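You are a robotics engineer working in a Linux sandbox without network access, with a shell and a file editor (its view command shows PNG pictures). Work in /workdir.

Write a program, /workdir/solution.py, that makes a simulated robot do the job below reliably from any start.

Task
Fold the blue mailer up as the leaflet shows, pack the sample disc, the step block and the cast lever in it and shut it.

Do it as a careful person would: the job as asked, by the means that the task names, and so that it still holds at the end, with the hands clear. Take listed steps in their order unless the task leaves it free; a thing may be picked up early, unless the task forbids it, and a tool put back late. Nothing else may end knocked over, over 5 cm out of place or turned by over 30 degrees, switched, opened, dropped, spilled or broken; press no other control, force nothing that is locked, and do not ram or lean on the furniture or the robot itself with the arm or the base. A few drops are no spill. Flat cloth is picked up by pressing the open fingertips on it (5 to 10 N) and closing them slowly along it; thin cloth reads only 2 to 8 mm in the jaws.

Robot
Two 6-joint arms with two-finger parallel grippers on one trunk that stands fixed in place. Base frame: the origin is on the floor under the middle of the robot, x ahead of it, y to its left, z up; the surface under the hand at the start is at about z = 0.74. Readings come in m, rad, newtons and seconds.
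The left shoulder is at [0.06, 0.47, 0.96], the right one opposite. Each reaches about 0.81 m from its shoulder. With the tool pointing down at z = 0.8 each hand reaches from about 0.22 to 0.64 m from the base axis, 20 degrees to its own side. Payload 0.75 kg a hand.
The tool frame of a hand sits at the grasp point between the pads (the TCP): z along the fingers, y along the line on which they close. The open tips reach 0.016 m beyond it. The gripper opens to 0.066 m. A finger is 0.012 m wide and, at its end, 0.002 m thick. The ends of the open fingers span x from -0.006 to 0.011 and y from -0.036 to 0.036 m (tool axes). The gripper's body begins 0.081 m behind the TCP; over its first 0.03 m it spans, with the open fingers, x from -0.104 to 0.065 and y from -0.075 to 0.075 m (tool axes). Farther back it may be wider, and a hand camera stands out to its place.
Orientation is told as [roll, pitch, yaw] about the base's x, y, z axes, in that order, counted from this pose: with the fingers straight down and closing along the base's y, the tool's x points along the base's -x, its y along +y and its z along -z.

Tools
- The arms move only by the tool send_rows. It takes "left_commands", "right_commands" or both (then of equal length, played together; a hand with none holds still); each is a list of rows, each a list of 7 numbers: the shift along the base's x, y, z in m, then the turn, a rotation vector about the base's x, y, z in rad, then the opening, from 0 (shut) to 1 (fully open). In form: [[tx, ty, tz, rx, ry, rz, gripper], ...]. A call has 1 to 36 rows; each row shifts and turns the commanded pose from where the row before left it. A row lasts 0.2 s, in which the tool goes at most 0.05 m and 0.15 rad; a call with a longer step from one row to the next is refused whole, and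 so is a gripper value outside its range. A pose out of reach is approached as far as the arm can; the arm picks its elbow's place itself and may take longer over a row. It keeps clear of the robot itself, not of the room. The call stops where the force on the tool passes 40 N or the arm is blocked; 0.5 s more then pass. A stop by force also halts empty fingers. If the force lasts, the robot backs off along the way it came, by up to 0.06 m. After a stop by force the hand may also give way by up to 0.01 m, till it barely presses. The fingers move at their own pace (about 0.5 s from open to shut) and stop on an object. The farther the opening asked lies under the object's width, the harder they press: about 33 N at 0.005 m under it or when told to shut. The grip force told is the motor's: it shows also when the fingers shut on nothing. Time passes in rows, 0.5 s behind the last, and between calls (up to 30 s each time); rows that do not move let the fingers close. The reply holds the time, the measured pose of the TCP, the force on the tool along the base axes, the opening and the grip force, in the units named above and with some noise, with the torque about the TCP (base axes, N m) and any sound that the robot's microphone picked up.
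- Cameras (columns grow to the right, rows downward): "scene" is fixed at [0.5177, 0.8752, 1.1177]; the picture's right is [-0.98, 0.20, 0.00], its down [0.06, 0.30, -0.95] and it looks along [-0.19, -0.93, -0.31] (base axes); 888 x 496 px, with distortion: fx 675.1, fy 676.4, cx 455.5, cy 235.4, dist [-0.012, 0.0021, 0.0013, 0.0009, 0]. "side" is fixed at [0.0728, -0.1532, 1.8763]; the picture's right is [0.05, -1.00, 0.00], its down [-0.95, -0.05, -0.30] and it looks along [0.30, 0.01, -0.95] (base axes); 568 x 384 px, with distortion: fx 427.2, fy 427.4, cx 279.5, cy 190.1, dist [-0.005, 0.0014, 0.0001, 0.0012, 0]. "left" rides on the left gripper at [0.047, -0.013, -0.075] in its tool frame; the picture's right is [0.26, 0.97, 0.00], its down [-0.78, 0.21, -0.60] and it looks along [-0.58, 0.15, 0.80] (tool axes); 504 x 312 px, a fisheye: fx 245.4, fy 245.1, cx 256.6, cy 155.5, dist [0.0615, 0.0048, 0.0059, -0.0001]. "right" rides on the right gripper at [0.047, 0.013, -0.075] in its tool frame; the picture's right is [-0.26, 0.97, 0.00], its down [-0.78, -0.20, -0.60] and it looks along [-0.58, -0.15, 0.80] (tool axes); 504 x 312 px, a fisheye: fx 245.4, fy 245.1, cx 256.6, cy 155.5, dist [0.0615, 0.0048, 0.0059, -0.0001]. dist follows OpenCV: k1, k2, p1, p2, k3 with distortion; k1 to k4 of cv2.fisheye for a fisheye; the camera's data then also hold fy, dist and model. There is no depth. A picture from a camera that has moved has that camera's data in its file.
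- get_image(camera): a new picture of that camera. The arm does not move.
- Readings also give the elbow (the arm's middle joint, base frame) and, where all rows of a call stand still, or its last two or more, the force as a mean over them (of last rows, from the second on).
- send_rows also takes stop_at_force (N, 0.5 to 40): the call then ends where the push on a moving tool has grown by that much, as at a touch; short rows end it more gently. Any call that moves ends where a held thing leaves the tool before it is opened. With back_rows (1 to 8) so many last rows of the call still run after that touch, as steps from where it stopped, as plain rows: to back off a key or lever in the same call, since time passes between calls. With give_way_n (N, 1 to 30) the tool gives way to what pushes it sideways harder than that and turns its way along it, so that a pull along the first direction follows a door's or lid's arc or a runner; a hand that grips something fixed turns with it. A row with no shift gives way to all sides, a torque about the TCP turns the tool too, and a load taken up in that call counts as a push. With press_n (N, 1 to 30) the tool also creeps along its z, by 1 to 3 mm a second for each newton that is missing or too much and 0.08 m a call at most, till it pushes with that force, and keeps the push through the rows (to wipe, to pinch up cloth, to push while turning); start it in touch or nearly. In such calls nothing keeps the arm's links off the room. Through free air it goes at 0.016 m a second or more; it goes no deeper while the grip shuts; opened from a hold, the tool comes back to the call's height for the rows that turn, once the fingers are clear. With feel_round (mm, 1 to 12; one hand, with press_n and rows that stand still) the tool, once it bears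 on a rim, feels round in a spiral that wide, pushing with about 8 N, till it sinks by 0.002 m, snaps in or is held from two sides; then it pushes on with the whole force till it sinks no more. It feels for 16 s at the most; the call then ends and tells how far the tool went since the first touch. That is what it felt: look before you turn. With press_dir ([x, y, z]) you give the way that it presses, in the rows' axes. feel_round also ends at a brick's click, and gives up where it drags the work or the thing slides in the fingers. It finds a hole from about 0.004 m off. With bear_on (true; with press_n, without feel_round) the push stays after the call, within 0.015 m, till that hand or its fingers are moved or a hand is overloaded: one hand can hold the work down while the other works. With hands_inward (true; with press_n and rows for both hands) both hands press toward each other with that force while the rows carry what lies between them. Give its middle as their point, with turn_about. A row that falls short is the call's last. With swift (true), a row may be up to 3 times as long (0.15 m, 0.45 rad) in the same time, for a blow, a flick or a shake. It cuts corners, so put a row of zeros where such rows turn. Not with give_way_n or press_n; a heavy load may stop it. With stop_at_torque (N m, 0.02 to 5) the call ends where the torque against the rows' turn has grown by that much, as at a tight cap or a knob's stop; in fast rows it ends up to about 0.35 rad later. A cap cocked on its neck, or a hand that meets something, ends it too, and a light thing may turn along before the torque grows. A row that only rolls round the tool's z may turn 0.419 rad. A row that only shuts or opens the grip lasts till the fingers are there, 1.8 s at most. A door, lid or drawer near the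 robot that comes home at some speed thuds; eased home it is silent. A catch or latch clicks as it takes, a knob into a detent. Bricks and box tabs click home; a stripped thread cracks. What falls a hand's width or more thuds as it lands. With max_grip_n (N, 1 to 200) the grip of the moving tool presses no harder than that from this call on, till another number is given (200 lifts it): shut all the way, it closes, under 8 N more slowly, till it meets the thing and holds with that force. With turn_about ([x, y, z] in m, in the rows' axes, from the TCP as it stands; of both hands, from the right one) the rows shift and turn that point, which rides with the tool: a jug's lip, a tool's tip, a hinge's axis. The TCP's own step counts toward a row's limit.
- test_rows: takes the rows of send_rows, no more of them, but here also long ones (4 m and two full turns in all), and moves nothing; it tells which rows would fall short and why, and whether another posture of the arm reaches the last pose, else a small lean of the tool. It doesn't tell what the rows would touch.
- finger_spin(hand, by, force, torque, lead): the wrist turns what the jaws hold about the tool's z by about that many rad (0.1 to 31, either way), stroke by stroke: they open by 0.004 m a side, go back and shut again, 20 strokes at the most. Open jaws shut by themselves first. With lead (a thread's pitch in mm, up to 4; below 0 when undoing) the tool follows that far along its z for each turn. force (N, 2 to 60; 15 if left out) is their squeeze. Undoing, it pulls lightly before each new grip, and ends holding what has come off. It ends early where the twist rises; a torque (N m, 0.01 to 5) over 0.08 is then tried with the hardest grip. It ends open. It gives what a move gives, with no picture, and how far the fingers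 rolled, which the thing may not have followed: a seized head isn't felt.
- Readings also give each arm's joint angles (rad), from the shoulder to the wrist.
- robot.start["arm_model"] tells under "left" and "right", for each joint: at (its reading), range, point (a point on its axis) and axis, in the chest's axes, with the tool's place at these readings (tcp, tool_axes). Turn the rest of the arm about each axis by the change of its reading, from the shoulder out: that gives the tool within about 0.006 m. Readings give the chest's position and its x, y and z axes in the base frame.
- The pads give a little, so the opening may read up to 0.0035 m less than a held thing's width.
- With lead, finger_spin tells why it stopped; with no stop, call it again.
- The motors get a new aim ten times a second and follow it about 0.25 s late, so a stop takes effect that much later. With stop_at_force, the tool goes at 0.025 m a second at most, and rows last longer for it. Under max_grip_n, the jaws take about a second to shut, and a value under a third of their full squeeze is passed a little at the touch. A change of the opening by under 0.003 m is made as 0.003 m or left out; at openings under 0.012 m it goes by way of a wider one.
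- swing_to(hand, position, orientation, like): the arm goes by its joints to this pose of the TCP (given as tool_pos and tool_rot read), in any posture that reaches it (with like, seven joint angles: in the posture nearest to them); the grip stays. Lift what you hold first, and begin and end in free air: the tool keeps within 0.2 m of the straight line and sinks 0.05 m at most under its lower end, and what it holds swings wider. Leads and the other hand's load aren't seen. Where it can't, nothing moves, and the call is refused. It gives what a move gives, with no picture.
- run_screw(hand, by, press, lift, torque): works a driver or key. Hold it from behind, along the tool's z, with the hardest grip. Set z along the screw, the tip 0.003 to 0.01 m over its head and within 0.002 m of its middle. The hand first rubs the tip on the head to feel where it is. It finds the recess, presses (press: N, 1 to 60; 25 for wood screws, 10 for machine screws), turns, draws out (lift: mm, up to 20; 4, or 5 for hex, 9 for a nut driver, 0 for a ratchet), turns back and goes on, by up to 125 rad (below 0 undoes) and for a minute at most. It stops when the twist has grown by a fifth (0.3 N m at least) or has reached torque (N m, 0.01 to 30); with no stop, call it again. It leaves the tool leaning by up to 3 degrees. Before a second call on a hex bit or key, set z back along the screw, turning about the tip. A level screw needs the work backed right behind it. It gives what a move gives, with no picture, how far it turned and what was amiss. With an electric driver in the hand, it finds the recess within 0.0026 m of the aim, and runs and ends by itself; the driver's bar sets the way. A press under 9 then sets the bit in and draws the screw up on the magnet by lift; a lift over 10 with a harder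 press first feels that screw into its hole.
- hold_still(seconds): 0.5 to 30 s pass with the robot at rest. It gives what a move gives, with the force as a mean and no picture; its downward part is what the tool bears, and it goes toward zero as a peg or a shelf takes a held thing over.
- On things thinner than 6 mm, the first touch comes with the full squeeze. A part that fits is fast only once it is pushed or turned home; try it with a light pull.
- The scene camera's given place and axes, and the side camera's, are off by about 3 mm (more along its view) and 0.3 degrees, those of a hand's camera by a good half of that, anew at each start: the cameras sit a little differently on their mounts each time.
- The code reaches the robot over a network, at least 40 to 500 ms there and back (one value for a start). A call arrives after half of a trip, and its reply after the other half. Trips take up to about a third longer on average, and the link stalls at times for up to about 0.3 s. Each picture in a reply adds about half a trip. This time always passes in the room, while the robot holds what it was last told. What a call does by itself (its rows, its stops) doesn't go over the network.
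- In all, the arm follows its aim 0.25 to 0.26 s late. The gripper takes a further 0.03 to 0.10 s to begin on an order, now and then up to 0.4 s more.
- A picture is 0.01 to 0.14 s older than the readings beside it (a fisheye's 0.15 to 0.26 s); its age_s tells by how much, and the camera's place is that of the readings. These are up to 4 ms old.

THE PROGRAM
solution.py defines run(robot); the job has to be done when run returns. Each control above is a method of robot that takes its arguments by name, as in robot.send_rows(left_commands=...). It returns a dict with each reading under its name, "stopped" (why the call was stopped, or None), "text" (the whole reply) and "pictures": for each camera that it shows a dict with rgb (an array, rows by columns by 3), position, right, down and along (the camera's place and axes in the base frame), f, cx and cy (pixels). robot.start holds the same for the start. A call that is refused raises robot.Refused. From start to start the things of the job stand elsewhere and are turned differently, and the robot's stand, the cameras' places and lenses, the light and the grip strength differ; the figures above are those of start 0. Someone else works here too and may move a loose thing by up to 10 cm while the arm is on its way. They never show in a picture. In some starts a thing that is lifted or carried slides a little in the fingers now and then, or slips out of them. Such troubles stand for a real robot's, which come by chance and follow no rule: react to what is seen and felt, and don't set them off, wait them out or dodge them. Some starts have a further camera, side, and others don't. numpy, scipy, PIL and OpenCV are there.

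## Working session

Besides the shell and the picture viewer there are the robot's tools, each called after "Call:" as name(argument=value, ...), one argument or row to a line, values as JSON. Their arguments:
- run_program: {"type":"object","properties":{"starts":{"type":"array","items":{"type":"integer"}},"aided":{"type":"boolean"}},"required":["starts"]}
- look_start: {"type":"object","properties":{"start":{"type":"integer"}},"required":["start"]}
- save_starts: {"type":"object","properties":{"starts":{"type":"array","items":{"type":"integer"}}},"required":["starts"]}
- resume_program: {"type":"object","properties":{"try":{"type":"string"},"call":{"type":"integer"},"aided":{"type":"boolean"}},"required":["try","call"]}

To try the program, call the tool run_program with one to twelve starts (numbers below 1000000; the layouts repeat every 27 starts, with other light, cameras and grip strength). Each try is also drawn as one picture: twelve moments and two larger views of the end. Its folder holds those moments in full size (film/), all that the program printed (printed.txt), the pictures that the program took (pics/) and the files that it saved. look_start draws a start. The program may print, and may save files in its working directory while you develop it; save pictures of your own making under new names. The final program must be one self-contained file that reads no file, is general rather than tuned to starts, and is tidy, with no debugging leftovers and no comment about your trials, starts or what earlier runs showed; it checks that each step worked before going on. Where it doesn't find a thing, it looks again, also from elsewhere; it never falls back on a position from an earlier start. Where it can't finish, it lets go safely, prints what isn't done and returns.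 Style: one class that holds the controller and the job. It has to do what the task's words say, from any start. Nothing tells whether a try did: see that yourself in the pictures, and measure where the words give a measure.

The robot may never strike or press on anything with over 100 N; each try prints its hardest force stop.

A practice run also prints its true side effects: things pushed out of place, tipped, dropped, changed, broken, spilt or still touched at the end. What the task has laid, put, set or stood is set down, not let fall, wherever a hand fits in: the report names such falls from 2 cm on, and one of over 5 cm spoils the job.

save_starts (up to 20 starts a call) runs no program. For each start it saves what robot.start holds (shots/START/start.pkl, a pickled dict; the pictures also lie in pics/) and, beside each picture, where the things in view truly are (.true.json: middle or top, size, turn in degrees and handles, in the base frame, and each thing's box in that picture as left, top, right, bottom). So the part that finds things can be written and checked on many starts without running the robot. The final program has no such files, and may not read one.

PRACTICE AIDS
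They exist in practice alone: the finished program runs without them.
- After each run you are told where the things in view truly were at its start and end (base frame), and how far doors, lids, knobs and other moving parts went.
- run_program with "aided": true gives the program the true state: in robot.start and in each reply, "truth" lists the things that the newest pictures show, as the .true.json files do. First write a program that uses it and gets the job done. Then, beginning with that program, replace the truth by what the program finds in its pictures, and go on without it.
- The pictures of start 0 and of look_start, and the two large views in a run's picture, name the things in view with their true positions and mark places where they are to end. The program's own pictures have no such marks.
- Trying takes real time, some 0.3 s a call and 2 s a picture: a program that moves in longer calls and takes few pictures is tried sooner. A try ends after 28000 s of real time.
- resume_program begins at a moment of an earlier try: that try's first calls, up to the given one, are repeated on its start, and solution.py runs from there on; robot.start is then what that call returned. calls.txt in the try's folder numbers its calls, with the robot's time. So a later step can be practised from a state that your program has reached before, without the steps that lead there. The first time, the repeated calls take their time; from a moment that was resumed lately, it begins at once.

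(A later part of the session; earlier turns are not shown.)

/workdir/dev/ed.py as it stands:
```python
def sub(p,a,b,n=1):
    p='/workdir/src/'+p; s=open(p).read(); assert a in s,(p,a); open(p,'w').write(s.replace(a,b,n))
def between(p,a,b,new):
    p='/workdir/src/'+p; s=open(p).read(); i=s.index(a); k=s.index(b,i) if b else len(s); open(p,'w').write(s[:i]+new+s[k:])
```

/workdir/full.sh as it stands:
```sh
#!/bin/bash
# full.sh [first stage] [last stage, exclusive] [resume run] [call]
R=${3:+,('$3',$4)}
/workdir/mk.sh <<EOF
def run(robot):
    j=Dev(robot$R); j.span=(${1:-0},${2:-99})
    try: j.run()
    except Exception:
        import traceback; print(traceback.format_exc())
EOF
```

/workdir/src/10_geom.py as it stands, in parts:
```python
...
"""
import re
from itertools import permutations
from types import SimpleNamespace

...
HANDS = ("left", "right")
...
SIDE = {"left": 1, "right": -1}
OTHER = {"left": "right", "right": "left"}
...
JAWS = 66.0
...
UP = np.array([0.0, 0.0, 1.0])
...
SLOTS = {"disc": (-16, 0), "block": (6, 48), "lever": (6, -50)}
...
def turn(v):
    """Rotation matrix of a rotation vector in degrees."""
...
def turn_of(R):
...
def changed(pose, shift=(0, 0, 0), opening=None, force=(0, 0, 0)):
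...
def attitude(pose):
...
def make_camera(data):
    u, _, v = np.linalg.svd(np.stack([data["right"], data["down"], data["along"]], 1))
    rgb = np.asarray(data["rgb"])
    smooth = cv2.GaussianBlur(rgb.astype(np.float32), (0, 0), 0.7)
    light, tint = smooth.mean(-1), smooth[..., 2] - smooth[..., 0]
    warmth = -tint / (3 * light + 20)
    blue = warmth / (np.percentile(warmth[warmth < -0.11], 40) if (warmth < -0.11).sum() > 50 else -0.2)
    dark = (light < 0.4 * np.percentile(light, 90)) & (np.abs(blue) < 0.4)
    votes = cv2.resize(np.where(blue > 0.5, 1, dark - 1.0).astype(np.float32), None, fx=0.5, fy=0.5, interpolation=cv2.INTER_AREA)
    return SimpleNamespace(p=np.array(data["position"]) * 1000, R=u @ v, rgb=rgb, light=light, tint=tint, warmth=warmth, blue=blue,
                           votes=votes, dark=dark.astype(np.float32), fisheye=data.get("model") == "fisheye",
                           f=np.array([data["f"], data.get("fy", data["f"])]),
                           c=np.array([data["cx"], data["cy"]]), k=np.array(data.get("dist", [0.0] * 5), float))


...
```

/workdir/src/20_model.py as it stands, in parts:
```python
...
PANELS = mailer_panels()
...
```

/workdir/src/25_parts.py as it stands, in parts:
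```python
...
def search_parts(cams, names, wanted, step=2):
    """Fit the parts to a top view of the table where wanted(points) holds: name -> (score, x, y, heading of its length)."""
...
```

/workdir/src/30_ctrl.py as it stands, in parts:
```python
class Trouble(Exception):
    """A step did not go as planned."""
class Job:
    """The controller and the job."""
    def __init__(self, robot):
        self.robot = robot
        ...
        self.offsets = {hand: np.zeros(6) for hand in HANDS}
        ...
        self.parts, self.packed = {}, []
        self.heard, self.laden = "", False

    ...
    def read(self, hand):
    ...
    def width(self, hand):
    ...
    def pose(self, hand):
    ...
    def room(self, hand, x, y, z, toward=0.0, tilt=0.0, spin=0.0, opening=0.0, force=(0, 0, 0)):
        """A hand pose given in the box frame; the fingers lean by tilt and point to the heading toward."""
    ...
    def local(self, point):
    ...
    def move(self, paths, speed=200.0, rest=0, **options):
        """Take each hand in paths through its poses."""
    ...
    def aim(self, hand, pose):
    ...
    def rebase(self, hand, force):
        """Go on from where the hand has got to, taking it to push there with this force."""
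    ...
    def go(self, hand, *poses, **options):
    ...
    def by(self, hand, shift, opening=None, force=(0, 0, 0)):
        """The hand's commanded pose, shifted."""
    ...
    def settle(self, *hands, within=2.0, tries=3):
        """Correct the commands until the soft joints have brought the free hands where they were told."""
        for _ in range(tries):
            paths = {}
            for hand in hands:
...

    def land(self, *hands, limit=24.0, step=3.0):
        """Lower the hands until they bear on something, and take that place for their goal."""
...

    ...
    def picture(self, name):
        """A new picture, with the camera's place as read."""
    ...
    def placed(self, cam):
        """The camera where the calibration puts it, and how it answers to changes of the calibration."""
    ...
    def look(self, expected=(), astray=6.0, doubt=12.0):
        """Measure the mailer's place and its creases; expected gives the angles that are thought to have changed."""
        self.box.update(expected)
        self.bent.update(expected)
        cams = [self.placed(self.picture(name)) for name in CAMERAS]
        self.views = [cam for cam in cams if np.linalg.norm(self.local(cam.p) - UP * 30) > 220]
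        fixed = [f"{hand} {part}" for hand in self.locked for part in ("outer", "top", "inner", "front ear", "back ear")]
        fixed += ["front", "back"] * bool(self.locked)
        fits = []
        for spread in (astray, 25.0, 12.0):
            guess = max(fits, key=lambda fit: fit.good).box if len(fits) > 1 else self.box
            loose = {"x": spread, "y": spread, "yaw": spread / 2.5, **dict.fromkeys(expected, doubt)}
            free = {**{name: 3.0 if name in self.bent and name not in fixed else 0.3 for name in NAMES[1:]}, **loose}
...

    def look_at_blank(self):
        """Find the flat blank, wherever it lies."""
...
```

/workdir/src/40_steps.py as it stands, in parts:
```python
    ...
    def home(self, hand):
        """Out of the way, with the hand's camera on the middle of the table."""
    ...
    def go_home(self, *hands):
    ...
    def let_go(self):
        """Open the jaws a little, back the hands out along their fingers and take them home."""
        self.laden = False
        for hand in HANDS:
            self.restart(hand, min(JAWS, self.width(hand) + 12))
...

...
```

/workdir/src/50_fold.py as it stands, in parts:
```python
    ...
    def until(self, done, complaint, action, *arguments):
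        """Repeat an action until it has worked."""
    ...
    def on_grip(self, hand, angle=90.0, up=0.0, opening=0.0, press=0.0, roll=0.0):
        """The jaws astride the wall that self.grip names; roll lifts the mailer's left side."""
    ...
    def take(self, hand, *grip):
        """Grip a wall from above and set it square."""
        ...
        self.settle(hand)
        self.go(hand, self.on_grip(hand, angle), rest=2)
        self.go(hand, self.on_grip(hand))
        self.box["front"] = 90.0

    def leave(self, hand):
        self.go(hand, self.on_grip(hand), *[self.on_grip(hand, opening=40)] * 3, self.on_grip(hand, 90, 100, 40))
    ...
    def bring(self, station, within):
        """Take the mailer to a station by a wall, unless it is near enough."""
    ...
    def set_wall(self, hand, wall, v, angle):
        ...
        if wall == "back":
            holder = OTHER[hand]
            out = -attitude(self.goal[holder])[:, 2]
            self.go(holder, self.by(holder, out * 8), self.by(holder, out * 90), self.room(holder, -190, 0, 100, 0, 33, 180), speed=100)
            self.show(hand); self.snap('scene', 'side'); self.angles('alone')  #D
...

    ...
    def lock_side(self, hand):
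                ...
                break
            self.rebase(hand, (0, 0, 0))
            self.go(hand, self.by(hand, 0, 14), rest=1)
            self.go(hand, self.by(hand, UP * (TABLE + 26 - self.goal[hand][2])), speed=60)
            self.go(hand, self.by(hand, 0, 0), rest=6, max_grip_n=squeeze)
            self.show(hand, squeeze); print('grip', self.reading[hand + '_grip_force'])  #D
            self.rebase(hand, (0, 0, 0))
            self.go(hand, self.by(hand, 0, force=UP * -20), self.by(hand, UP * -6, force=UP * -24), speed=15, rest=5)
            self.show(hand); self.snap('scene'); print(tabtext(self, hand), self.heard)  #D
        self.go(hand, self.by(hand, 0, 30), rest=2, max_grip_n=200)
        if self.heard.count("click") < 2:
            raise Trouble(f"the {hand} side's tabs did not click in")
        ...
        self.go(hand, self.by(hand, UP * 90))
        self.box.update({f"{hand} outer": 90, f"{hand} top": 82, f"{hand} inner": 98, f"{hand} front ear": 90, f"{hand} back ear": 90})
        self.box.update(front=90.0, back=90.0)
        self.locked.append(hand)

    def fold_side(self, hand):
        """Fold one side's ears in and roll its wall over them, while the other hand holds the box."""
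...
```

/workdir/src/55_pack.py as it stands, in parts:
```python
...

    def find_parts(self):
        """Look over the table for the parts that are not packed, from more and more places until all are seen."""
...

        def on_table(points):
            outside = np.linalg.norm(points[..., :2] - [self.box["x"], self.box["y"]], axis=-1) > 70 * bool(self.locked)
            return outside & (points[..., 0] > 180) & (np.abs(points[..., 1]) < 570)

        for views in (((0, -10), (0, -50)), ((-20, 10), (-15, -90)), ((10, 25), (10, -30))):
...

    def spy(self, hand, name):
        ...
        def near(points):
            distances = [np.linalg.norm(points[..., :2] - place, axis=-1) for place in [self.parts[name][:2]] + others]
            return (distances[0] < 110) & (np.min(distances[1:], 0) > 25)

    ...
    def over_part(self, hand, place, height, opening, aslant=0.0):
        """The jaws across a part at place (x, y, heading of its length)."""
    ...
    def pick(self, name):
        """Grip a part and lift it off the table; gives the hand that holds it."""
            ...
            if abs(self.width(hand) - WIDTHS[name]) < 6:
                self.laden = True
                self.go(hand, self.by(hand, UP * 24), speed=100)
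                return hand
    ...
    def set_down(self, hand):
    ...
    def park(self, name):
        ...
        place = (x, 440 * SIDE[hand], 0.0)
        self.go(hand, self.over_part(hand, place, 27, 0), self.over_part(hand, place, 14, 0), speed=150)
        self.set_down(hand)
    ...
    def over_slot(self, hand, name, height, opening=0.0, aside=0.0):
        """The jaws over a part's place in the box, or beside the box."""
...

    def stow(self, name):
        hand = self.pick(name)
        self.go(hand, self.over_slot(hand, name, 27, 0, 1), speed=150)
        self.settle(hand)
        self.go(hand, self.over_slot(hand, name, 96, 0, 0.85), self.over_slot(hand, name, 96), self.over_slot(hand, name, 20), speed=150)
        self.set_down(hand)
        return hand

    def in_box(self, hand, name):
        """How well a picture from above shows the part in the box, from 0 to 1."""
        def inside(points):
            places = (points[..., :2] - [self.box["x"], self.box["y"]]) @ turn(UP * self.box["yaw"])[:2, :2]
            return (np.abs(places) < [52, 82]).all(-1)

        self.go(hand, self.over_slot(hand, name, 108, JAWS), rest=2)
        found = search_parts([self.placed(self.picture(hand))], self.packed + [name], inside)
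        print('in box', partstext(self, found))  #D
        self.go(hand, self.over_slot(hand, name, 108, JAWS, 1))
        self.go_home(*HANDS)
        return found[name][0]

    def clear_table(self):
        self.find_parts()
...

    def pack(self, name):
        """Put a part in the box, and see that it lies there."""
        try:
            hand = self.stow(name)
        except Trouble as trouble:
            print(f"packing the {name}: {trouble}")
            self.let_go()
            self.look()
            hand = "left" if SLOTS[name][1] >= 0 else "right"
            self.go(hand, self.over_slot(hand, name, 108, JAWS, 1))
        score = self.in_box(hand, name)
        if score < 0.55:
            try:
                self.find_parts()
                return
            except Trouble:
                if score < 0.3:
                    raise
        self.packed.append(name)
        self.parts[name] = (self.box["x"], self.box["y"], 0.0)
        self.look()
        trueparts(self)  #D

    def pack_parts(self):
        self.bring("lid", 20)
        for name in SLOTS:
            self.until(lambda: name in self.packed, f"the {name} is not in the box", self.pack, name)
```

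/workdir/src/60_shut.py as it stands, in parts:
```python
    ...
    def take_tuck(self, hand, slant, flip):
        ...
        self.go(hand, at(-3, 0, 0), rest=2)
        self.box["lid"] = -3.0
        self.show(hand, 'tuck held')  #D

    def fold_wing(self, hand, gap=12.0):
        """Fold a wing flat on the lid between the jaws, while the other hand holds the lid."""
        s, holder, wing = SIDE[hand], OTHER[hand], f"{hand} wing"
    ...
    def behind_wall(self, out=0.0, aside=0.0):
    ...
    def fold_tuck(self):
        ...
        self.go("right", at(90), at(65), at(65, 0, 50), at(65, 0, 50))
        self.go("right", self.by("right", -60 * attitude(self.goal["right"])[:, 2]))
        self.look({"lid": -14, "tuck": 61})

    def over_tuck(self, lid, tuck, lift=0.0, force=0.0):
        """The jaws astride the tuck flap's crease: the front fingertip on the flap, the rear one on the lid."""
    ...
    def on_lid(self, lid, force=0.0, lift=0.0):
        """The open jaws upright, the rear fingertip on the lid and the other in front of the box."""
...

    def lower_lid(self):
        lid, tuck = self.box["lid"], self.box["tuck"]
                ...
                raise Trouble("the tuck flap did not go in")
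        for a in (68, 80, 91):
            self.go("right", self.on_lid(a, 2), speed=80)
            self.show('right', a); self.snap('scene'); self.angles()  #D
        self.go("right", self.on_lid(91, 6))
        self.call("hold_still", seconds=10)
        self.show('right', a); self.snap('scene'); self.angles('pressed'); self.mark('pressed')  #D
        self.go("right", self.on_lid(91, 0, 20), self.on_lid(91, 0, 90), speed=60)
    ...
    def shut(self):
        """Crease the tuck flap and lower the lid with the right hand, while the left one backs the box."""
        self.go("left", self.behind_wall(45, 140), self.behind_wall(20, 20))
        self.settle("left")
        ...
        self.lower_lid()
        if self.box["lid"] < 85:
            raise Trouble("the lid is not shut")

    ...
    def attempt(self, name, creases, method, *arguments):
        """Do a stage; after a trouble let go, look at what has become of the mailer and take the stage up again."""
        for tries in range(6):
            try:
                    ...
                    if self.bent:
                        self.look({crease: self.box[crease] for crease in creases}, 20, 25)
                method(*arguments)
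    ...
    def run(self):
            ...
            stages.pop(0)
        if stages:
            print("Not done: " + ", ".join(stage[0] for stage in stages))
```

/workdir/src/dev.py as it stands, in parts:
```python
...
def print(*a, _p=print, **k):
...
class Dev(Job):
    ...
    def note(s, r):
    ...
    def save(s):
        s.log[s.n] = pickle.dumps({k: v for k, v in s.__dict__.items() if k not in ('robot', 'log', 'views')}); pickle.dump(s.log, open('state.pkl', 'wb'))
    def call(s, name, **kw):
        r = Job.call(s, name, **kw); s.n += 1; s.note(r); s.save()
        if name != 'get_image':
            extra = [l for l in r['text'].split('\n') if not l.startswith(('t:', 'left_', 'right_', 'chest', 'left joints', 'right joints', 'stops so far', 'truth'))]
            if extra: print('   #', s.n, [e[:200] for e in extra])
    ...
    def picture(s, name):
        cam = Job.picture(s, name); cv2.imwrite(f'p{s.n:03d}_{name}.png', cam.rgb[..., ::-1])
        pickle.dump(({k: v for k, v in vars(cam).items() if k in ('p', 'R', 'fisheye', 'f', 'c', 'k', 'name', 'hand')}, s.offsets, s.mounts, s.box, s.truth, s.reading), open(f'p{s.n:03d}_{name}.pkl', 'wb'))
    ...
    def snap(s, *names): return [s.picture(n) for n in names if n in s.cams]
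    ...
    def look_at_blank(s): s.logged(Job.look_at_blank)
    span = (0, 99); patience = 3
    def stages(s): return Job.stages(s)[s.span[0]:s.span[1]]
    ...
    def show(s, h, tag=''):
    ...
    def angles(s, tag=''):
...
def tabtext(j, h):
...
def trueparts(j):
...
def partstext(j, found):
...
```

```bash
cd /workdir; cat > /tmp/e.py <<'EOF'
exec(open('/workdir/dev/ed.py').read())
# settle: complain when far off
between('30_ctrl.py','        for _ in range(tries):\n            paths = {}','    def land(','''        for remaining in range(tries, -1, -1):
            paths = {}
            for hand in hands:
                (p, R), (p0, R0) = self.read(hand), self.aim(hand, self.goal[hand])
                if not remaining and np.linalg.norm(p - p0) > 20:
                    raise Trouble(f"the {hand} hand does not get to its place")
                if remaining and max(np.linalg.norm(p - p0), np.linalg.norm(turn_of(R @ R0.T))) > within:
                    paths[hand] = [self.goal[hand]]
                    self.goal[hand] = self.pose(hand)
                    self.sent[hand] = (self.sent[hand][0] + 0.7 * (p - p0),
                                       turn(0.7 * turn_of(R @ R0.T)) @ self.sent[hand][1])
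            if not paths:
                return
            self.move(paths)

''')
sub('30_ctrl.py','self.heard, self.laden = "", False','self.heard, self.laden = "", None')
sub('30_ctrl.py','''        fixed = [f"{hand} {part}" for hand in self.locked for part in ("outer", "top", "inner", "front ear", "back ear")]
        fixed += ["front", "back"] * bool(self.locked)
''','')
sub('30_ctrl.py','''        self.box.update(expected)
        self.bent.update(expected)
''','''        fixed = [f"{hand} {part}" for hand in self.locked for part in ("outer", "top", "inner", "front ear", "back ear")]
        fixed += ["front", "back"] * bool(self.locked)
        expected = {name: angle for name, angle in dict(expected).items() if name not in fixed}
        self.box.update(expected)
        self.bent.update(expected)
''')
sub('30_ctrl.py','''    def look_at_blank(self):''','''    def look_about(self, creases):
        """Measure a mailer that may have gone anywhere, from other places if need be."""
        for shift in ((0, 0, 0), (90, -90, 40), (-20, 90, -20)):
            self.move({hand: [changed(self.home(hand), np.multiply(shift, [1, s, 1]))] for hand, s in SIDE.items()}, rest=1)
            with suppress(Trouble):
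                self.look({crease: self.box[crease] for crease in creases}, 20, 25)
                return self.go_home(*HANDS)
        raise Trouble("the mailer was not found")

    def look_at_blank(self):''')
sub('10_geom.py','import re\n','import re\nfrom contextlib import suppress\n')
sub('10_geom.py','    rgb = np.asarray(data["rgb"])\n    smooth = cv2.GaussianBlur(rgb.astype(np.float32), (0, 0), 0.7)','    smooth = cv2.GaussianBlur(np.asarray(data["rgb"], np.float32), (0, 0), 0.7)')
sub('10_geom.py',' rgb=rgb, light',' light')
sub('dev.py','''        cam = Job.picture(s, name); cv2.imwrite(f'p{s.n:03d}_{name}.png', cam.rgb[..., ::-1])''','''        cam = Job.picture(s, name); cv2.imwrite(f'p{s.n:03d}_{name}.png', s.rgb[..., ::-1])''')
sub('dev.py','''s.n += 1; s.note(r); s.save()
''','''s.n += 1; s.note(r); s.save()
        if name == 'get_image': s.rgb = np.asarray(r['pictures'][kw['camera']]['rgb'])
''')
sub('dev.py',"('robot', 'log', 'views')","('robot', 'log', 'views', 'rgb')")
sub('40_steps.py','''        """Open the jaws a little, back the hands out along their fingers and take them home."""
        self.laden = False
''','''        """Set down what is carried, open the jaws a little, back the hands out along their fingers and take them home."""
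        hand, self.laden = self.laden, None
        if hand and self.width(hand) > 15:
            self.land(hand, limit=120, step=5)
''')
# sides
sub('50_fold.py','''            self.rebase(hand, (0, 0, 0))
            self.go(hand, self.by(hand, 0, 14), rest=1)''','''            self.rebase(hand, (0, 0, 0))
            self.go(hand, self.by(hand, 0, 14), rest=1)''')
sub('50_fold.py','''            self.show(hand); self.snap('scene'); print(tabtext(self, hand), self.heard)  #D
''','''            self.show(hand); self.snap('scene'); print(tabtext(self, hand), self.heard)  #D
            self.go(hand, changed(self.pose(hand), UP * 3, 0), rest=1)
''')
sub('50_fold.py','''        self.rebase(hand, (0, 0, 0))
        self.go(hand, self.by(hand, UP * 90))
        self.box.update({f"{hand} outer": 90, f"{hand} top": 82, f"{hand} inner": 98, f"{hand} front ear": 90, f"{hand} back ear": 90})
        self.box.update(front=90.0, back=90.0)
        self.locked.append(hand)
''','''        self.box.update({f"{hand} outer": 90, f"{hand} top": 82, f"{hand} inner": 98, f"{hand} front ear": 90, f"{hand} back ear": 90})
        self.box.update(front=90.0, back=90.0)
        self.locked.append(hand)
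        self.go(hand, self.by(hand, UP * 85), self.room(hand, -14, 170 * SIDE[hand], 115, 0, 10, 0, 30))
''')
sub('50_fold.py','''        holder = OTHER[hand]
        self.bring(hand, 100)
        self.take(holder, *(holder, -14, (10, 0), 0) if self.locked else ("front", -62, (0, 14), 90))''','''        if hand in self.locked:
            return
        holder = OTHER[hand]
        self.bring(hand, 100)
        self.take(holder, *(holder, -14, (10, 0), 0) if self.locked else ("front", -63, (0, 22), 90))''')
sub('50_fold.py','''        self.go(hand, self.on_grip(hand, angle), rest=2)
''','''        self.go(hand, self.on_grip(hand, angle), rest=2)
        self.show(hand, 'wall held')  #D
        if not 0.8 < self.width(hand) < 14:
            raise Trouble(f"the {grip[0]} wall is not between the jaws")
''')
# packing
sub('55_pack.py','''            outside = np.linalg.norm(points[..., :2] - [self.box["x"], self.box["y"]], axis=-1) > 70 * bool(self.locked)
            return outside & (points[..., 0] > 180) & (np.abs(points[..., 1]) < 570)
''','''            return ~(self.over_base(points, 10) & bool(self.locked)) & (points[..., 0] > 180) & (np.abs(points[..., 1]) < 570)
''')
sub('55_pack.py','''    def find_parts(self):''','''    def over_base(self, points, margin):
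        places = (points[..., :2] - [self.box["x"], self.box["y"]]) @ turn(UP * self.box["yaw"])[:2, :2]
        return (np.abs(places) < PANELS["base"].corners.max(0) + margin).all(-1)

    def find_parts(self):''')
sub('55_pack.py','(np.min(distances[1:], 0) > 25)','np.all(np.greater(distances[1:], 25), 0)')
sub('55_pack.py','''                self.laden = True
''','''                self.laden = hand
                del self.parts[name]
''')
sub('55_pack.py','        self.laden = False\n','        self.laden = None\n')
between('55_pack.py','    def stow(self, name):','    def clear_table(','''    def stow(self, name):
        """Take a part into the box; the hand turns while its body is well away from the lid."""
        hand = self.pick(name)
        aside = max(0, 340 - SIDE[hand] * self.local(self.goal[hand])[1])
        self.go(hand, self.by(hand, [0, aside * SIDE[hand], 0]), self.over_slot(hand, name, 27, 0, 1.6),
                self.over_slot(hand, name, 27, 0, 1), speed=150)
        self.settle(hand)
        self.go(hand, self.over_slot(hand, name, 96, 0, 0.85), self.over_slot(hand, name, 96), self.over_slot(hand, name, 20), speed=150)
        self.set_down(hand)
        return hand

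    def in_box(self, hand, name):
        """How well a picture from above shows the part in the box, from 0 to 1."""
        self.go(hand, self.over_slot(hand, name, 108, JAWS), rest=2)
        found = search_parts([self.placed(self.picture(hand))], self.packed + [name], lambda points: self.over_base(points, -12))
        print('in box', partstext(self, found))  #D
        self.go(hand, self.over_slot(hand, name, 108, JAWS, 1.4))
        self.go_home(*HANDS)
        return found[name][0]

''')
between('55_pack.py','    def pack(self, name):',None,'''    def pack(self, name):
        """Put a part in the box, and see that it lies there."""
        self.bring("lid", 20)
        if name not in self.parts:
            return self.trace(name)
        before = self.room("left", 0, 0, 0)[:2]
        score = self.in_box(self.stow(name), name)
        self.look()
        trueparts(self)  #D
        if score > 0.55 and np.linalg.norm(self.room("left", 0, 0, 0)[:2] - before) < 15:
            self.packed.append(name)

    def trace(self, name):
        """Find out where a part has got to that was picked up: on the table or in the box."""
        try:
            self.find_parts()
        except Trouble:
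            hand = "left" if SLOTS[name][1] >= 0 else "right"
            self.go(hand, self.over_slot(hand, name, 108, JAWS, 1.4))
            if self.in_box(hand, name) < 0.3:
                raise
            self.packed.append(name)

    def pack_parts(self):
        for name in SLOTS:
            self.until(lambda: name in self.packed, f"the {name} is not in the box", self.pack, name)
''')
# lid
sub('60_shut.py','''        self.go("right", self.by("right", -60 * attitude(self.goal["right"])[:, 2]))
''','''        self.go("right", self.by("right", -70 * attitude(self.goal["right"])[:, 2]))
        self.go("right", self.by("right", (0, -150, 0)))
        self.go_home("right")
''')
between('60_shut.py','    def lower_lid(self):','        for a in (68, 80, 91):','''    def steer_tuck(self):
        """Lower the lid with the tuck flap bent in, until the flap is inside the front wall."""
        lid, tuck = self.box["lid"], self.box["tuck"]
        above = self.over_tuck(lid, tuck, 40)
        self.go("right", changed(above, turn(UP * self.box["yaw"]) @ [0, -170, 0]), above, self.over_tuck(lid, tuck, 18))
        self.settle("right")
        later = [step for step in ((10, 112), (22, 116), (35, 120), (48, 120), (58, 120), (67, 116)) if step[0] > lid + 12]
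        for a, b in [(lid, tuck), (lid + 8, max(tuck, 92))] + later:
            self.go("right", self.over_tuck(a, b, 0, 1.5), speed=80)
            self.show('right', (round(a), round(b))); self.snap('scene'); self.angles()  #D
            if self.pose("right")[2] - self.goal["right"][2] > 13:
                raise Trouble("the tuck flap did not go in")

    def lower_lid(self):
        if self.box["lid"] < 55:
            self.steer_tuck()
        else:
            self.go("right", changed(self.on_lid(55, 0, 50), (0, -150, 0)), self.on_lid(55, 0, 50))
            self.settle("right")
''')
sub('60_shut.py','''            self.show('right', a); self.snap('scene'); self.angles()  #D
        self.go("right", self.on_lid(91, 6))''','''            self.show('right', a); self.snap('scene'); self.angles()  #D
            if self.pose("right")[2] - self.goal["right"][2] > 16:
                raise Trouble("the lid does not go down")
        self.go("right", self.on_lid(91, 6))''')
sub('60_shut.py','''        self.go("left", self.behind_wall(45, 140), self.behind_wall(20, 20))''','''        if self.box["lid"] > 86:
            return
        self.go("left", self.behind_wall(45, 140), self.behind_wall(20, 20))''')
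sub('60_shut.py','''        if self.box["lid"] < 85:
            raise''','''        if self.box["lid"] <= 86:
            raise''')
sub('60_shut.py','''                        self.look({crease: self.box[crease] for crease in creases}, 20, 25)''','''                        self.look_about(creases)''')
sub('60_shut.py','for tries in range(6):','for tries in range(8):')
sub('60_shut.py','''        if stages:
            print(''','''        if stages:
            with suppress(Trouble, self.robot.Refused):
                self.let_go()
            print(''')
sub('60_shut.py','''        self.box["lid"] = -3.0
        self.show(hand, 'tuck held')  #D
''','''        self.box["lid"] = -3.0
        self.show(hand, 'tuck held')  #D
        if not 0.8 < self.width(hand) < 6:
            raise Trouble("the tuck flap is not between the jaws")
''')
sub('dev.py','patience = 3','patience = 4')
EOF
python3 /tmp/e.py && ./full.sh && grep -n "laden" src/*.py | cut -c1-140; grep -n rgb dev/*.py | head; grep -h "wall held\|w 0\.[0-9]" runs/081_start2/log.txt | head
```

```text
src/30_ctrl.py:18:        self.heard, self.laden = "", None
src/30_ctrl.py:73:            if stop and "left the tool" in stop and not self.laden:
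src/40_steps.py:16:        hand, self.laden = self.laden, None
src/55_pack.py:98:                self.laden = hand
src/55_pack.py:109:        self.laden = None
src/dev.py:21:        s.n = 0; s.truth = {}; s.log = {}; s.mem = {}; s.heard = ''; s.laden = False
dev/avg.py:8:    uv=c.proj(P).astype(np.float32); return cv2.remap(c.rgb,uv[...,0],uv[...,1],cv2.INTER_CUBIC).astype(np.float32)
dev/lib.py:21:        s.rgb=d.get('rgb'); s.d=d
dev/lib.py:46:        return cv2.remap(s.rgb,uv[...,0],uv[...,1],cv2.INTER_CUBIC)
dev/lib.py:48:    d=json.load(open(path[:-4]+'.json')); d['rgb']=cv2.imread(path)[...,::-1].copy(); return Cam(d)
dev/lib.py:111:            im=s.pic(c); cv2.imwrite(f'p{s.n:03d}_{c}.png',im.rgb[...,::-1])
dev/model.py:58:    h,w=cam.rgb.shape[:2]; dist=np.linalg.norm(P-cam.p,axis=1)
dev/model.py:68:        im=cv2.GaussianBlur(cam.rgb.astype(np.float32),(0,0),.7); s=im.sum(-1)
dev/model.py:114:    prep(cam); i,loc,uv,nu,sil=outline(frames(st),cam); im=cv2.resize(cam.rgb[...,::-1],None,fx=scale,fy=scale,interpolation=cv2.INTER_CUBIC)
dev/tools.py:6:    d,off,mounts,box,truth,reading=pickle.load(open(f,'rb')); rgb=cv2.imread(f[:-4]+'.png')[...,::-1].copy()
dev/tools.py:7:    cam=make_camera(dict(rgb=rgb,right=[1,0,0],down=[0,1,0],along=[0,0,1],position=[0,0,0],f=1,cx=0,cy=0)); vars(cam).update(d)
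 93 drawn l at [370.6  67.4  13.5] err [ 12.  -28.    0.8] F [-2.9  2.8  1.5] w 0.0
124  l at [102.4 137.8   1.3] err [1.3 3.2 0.3] F [-2.4  5.3 -8.5] w 0.0
124  r at [  0.5 -70.9   3.3] err [-0.6 -3.3  2.3] F [ 6.5  3.  -9.6] w 0.0
137  l at [99.4 -7.8  1.1] err [-5.5  2.2  0.1] F [-2.4 -2.4 -8. ] w 0.0
137  r at [ -55.3 -174.8    2.6] err [-2.1 -4.   1.6] F [ 7.2 -5.  -8.4] w 0.0
164  l at [19.2 26.6  1.5] err [-1.1 -3.1 -0.1] F [ -5.6  -0.6 -12.6] w 0.0
177  r at [-13.7  28.2  20.8] err [-1.9 -1.8 -8.8] F [ -0.    1.  -11.8] w 0.0
177  l at [16.8 29.4  1.3] err [-1.7 -3.3 -0.3] F [ -1.6  -0.6 -13.3] w 0.0
249  l at [64.4  2.6 56.5] err [ 2.5  2.6 -5. ] F [-1.6 -0.3  0.8] w 0.0
249  r at [-1.2 -2.4  6.5] err [ 0.7 -0.3 -0.8] F [  4.2  -2.3 -18.1] w 0.0
```

```bash
cd /workdir; python3 - <<'EOF'
import json,glob
f=sorted(glob.glob('shots/*/pics/*side.true.json')+glob.glob('shots/*/pics/*scene.true.json'))[0]
d=json.load(open(f))
for t in (d if isinstance(d,list) else d.get('things',d)):
    if t['name'] in('sample disc','step block','cast lever') or 'leaf' in t['name']: print(t)
EOF
```

```text
{'name': 'sample disc', 'centre': [0.59, 0.192, 0.748], 'size': [0.05, 0.05, 0.016], 'yaw': -117.0, 'tilt': 0, 'foot_top_z': [0.74, 0.756], 'box': [233, 353, 283, 389]}
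{'name': 'step block', 'centre': [0.525, 0.305, 0.748], 'size': [0.082, 0.03, 0.017], 'yaw': -134.0, 'tilt': 0, 'foot_top_z': [0.74, 0.757], 'box': [278, 391, 362, 458]}
{'name': 'cast lever', 'centre': [0.506, -0.288, 0.748], 'size': [0.072, 0.035, 0.017], 'yaw': 172.0, 'tilt': 0, 'foot_top_z': [0.74, 0.757], 'box': [304, 225, 347, 240]}
```

```bash
cd /workdir; cat > /tmp/e.py <<'EOF'
exec(open('/workdir/dev/ed.py').read())
sub('55_pack.py','''        aside = max(0, 340 - SIDE[hand] * self.local(self.goal[hand])[1])
        self.go(hand, self.by(hand, [0, aside * SIDE[hand], 0]), self.over_slot(hand, name, 27, 0, 1.6),
                self.over_slot(hand, name, 27, 0, 1), speed=150)
''','''        s, (x, y) = SIDE[hand], self.goal[hand][:2]
        clear = self.box["y"] + 330 * s
        self.go(hand, self.by(hand, [0, s * max(0, s * (clear - y)), 0]),
                self.over_part(hand, (min(x, 330), clear, self.box["yaw"] + 180), 32, 0), self.over_slot(hand, name, 32, 0, 1), speed=150)
''')
sub('55_pack.py','self.by(hand, UP * 24), speed=100','self.by(hand, UP * 29), speed=100')
sub('55_pack.py','self.over_part(hand, place, 27, 0), self.over_part(hand, place, 14, 0)','self.over_part(hand, place, 32, 0), self.over_part(hand, place, 14, 0)')
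sub('55_pack.py','JAWS, 1.4))','JAWS, 1.2))',2)
EOF
python3 /tmp/e.py && ./full.sh; cat > s.sh <<'EOF'
#!/bin/bash
# s.sh run: one summary for each start of a run
for d in /workdir/runs/$1_*; do echo "== $(basename $d)"; [ -f $d/log.txt ] || continue
grep -B1 -E "==== TROUBLE" $d/log.txt | grep -v "^--" | sed -E "s/\(the readings.*//; s/; the commanded.*//" | tr '\n' ' ' | sed 's/==== TROUBLE \([0-9]*\) /@\1\n/g' | cut -c1-150
grep -E "^Not done|Traceback|Error" $d/log.txt | cut -c1-120
grep -c "out of reach" $d/log.txt | sed 's/^0$//; s/^\([0-9]\)/reach x\1/' | grep .
grep -E " look " $d/log.txt | tail -1 | sed -E 's/L\+ R\+/++/; s/front=(89|9[01]) back=(89|9[01]) //' | cut -c1-170
done
EOF
chmod +x s.sh; ./s.sh 081
```

```text
== 081_start1
folding the left side: stopped in row 13 (left hand): the force on the tool passed its limit at 40 N  @304
folding the left side: stopped in row 4 (left hand): the arm was blocked @379
folding the left side: stopped in row 2 (left hand): the force on the tool passed its limit at 45 N  @420
Not done: folding the left side, folding the right side, packing the parts, folding the right wing, folding the left win
398 look (337,23,-13.0) lid=-21 LO=92 LT=59 LI=94 LBE=90 LFE=90 RBE=-42 RFE=-32 [510 0.90 x1] d(-0.5,-2.9,0.0) LT=82
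== 081_start17
packing the parts: the mailer does not look as expected @515
shutting the lid: the tuck flap did not go in @685
shutting the lid: stopped in row 2 (right hand): the force on the tool passed its limit at 45 N  @709
shutting the lid: stopped in row 1 (right hand): the force on the tool passed its limit at 49 N  @750
Not done: shutting the lid
reach x12
724 look (285,-250,-5.8) front=91 back=88 lid=-7 tuck=48 L+ LW=99 R+ RW=95 [312 0.79 x1] d(4.9,2.1,1.2) lid=-12
== 081_start2
reach x1
656 look (329,-54,13.0) lid=90 tuck=91 L+ LW=96 R+ RW=103 [851 0.87 x1] d(-4.3,0.8,0.0) RW=98
== 081_start20
shutting the lid: the lid is not shut @700
shutting the lid: the lid is not shut @753
shutting the lid: stopped in row 1 (right hand): the arm was blocked (arm near the robot's body) @777
Not done: shutting the lid
reach x10
768 look (252,-61,11.9) lid=71 tuck=107 L+ LW=99 R+ RW=97 [226 0.88 x1] d(-3.1,0.2,0.9) 
```

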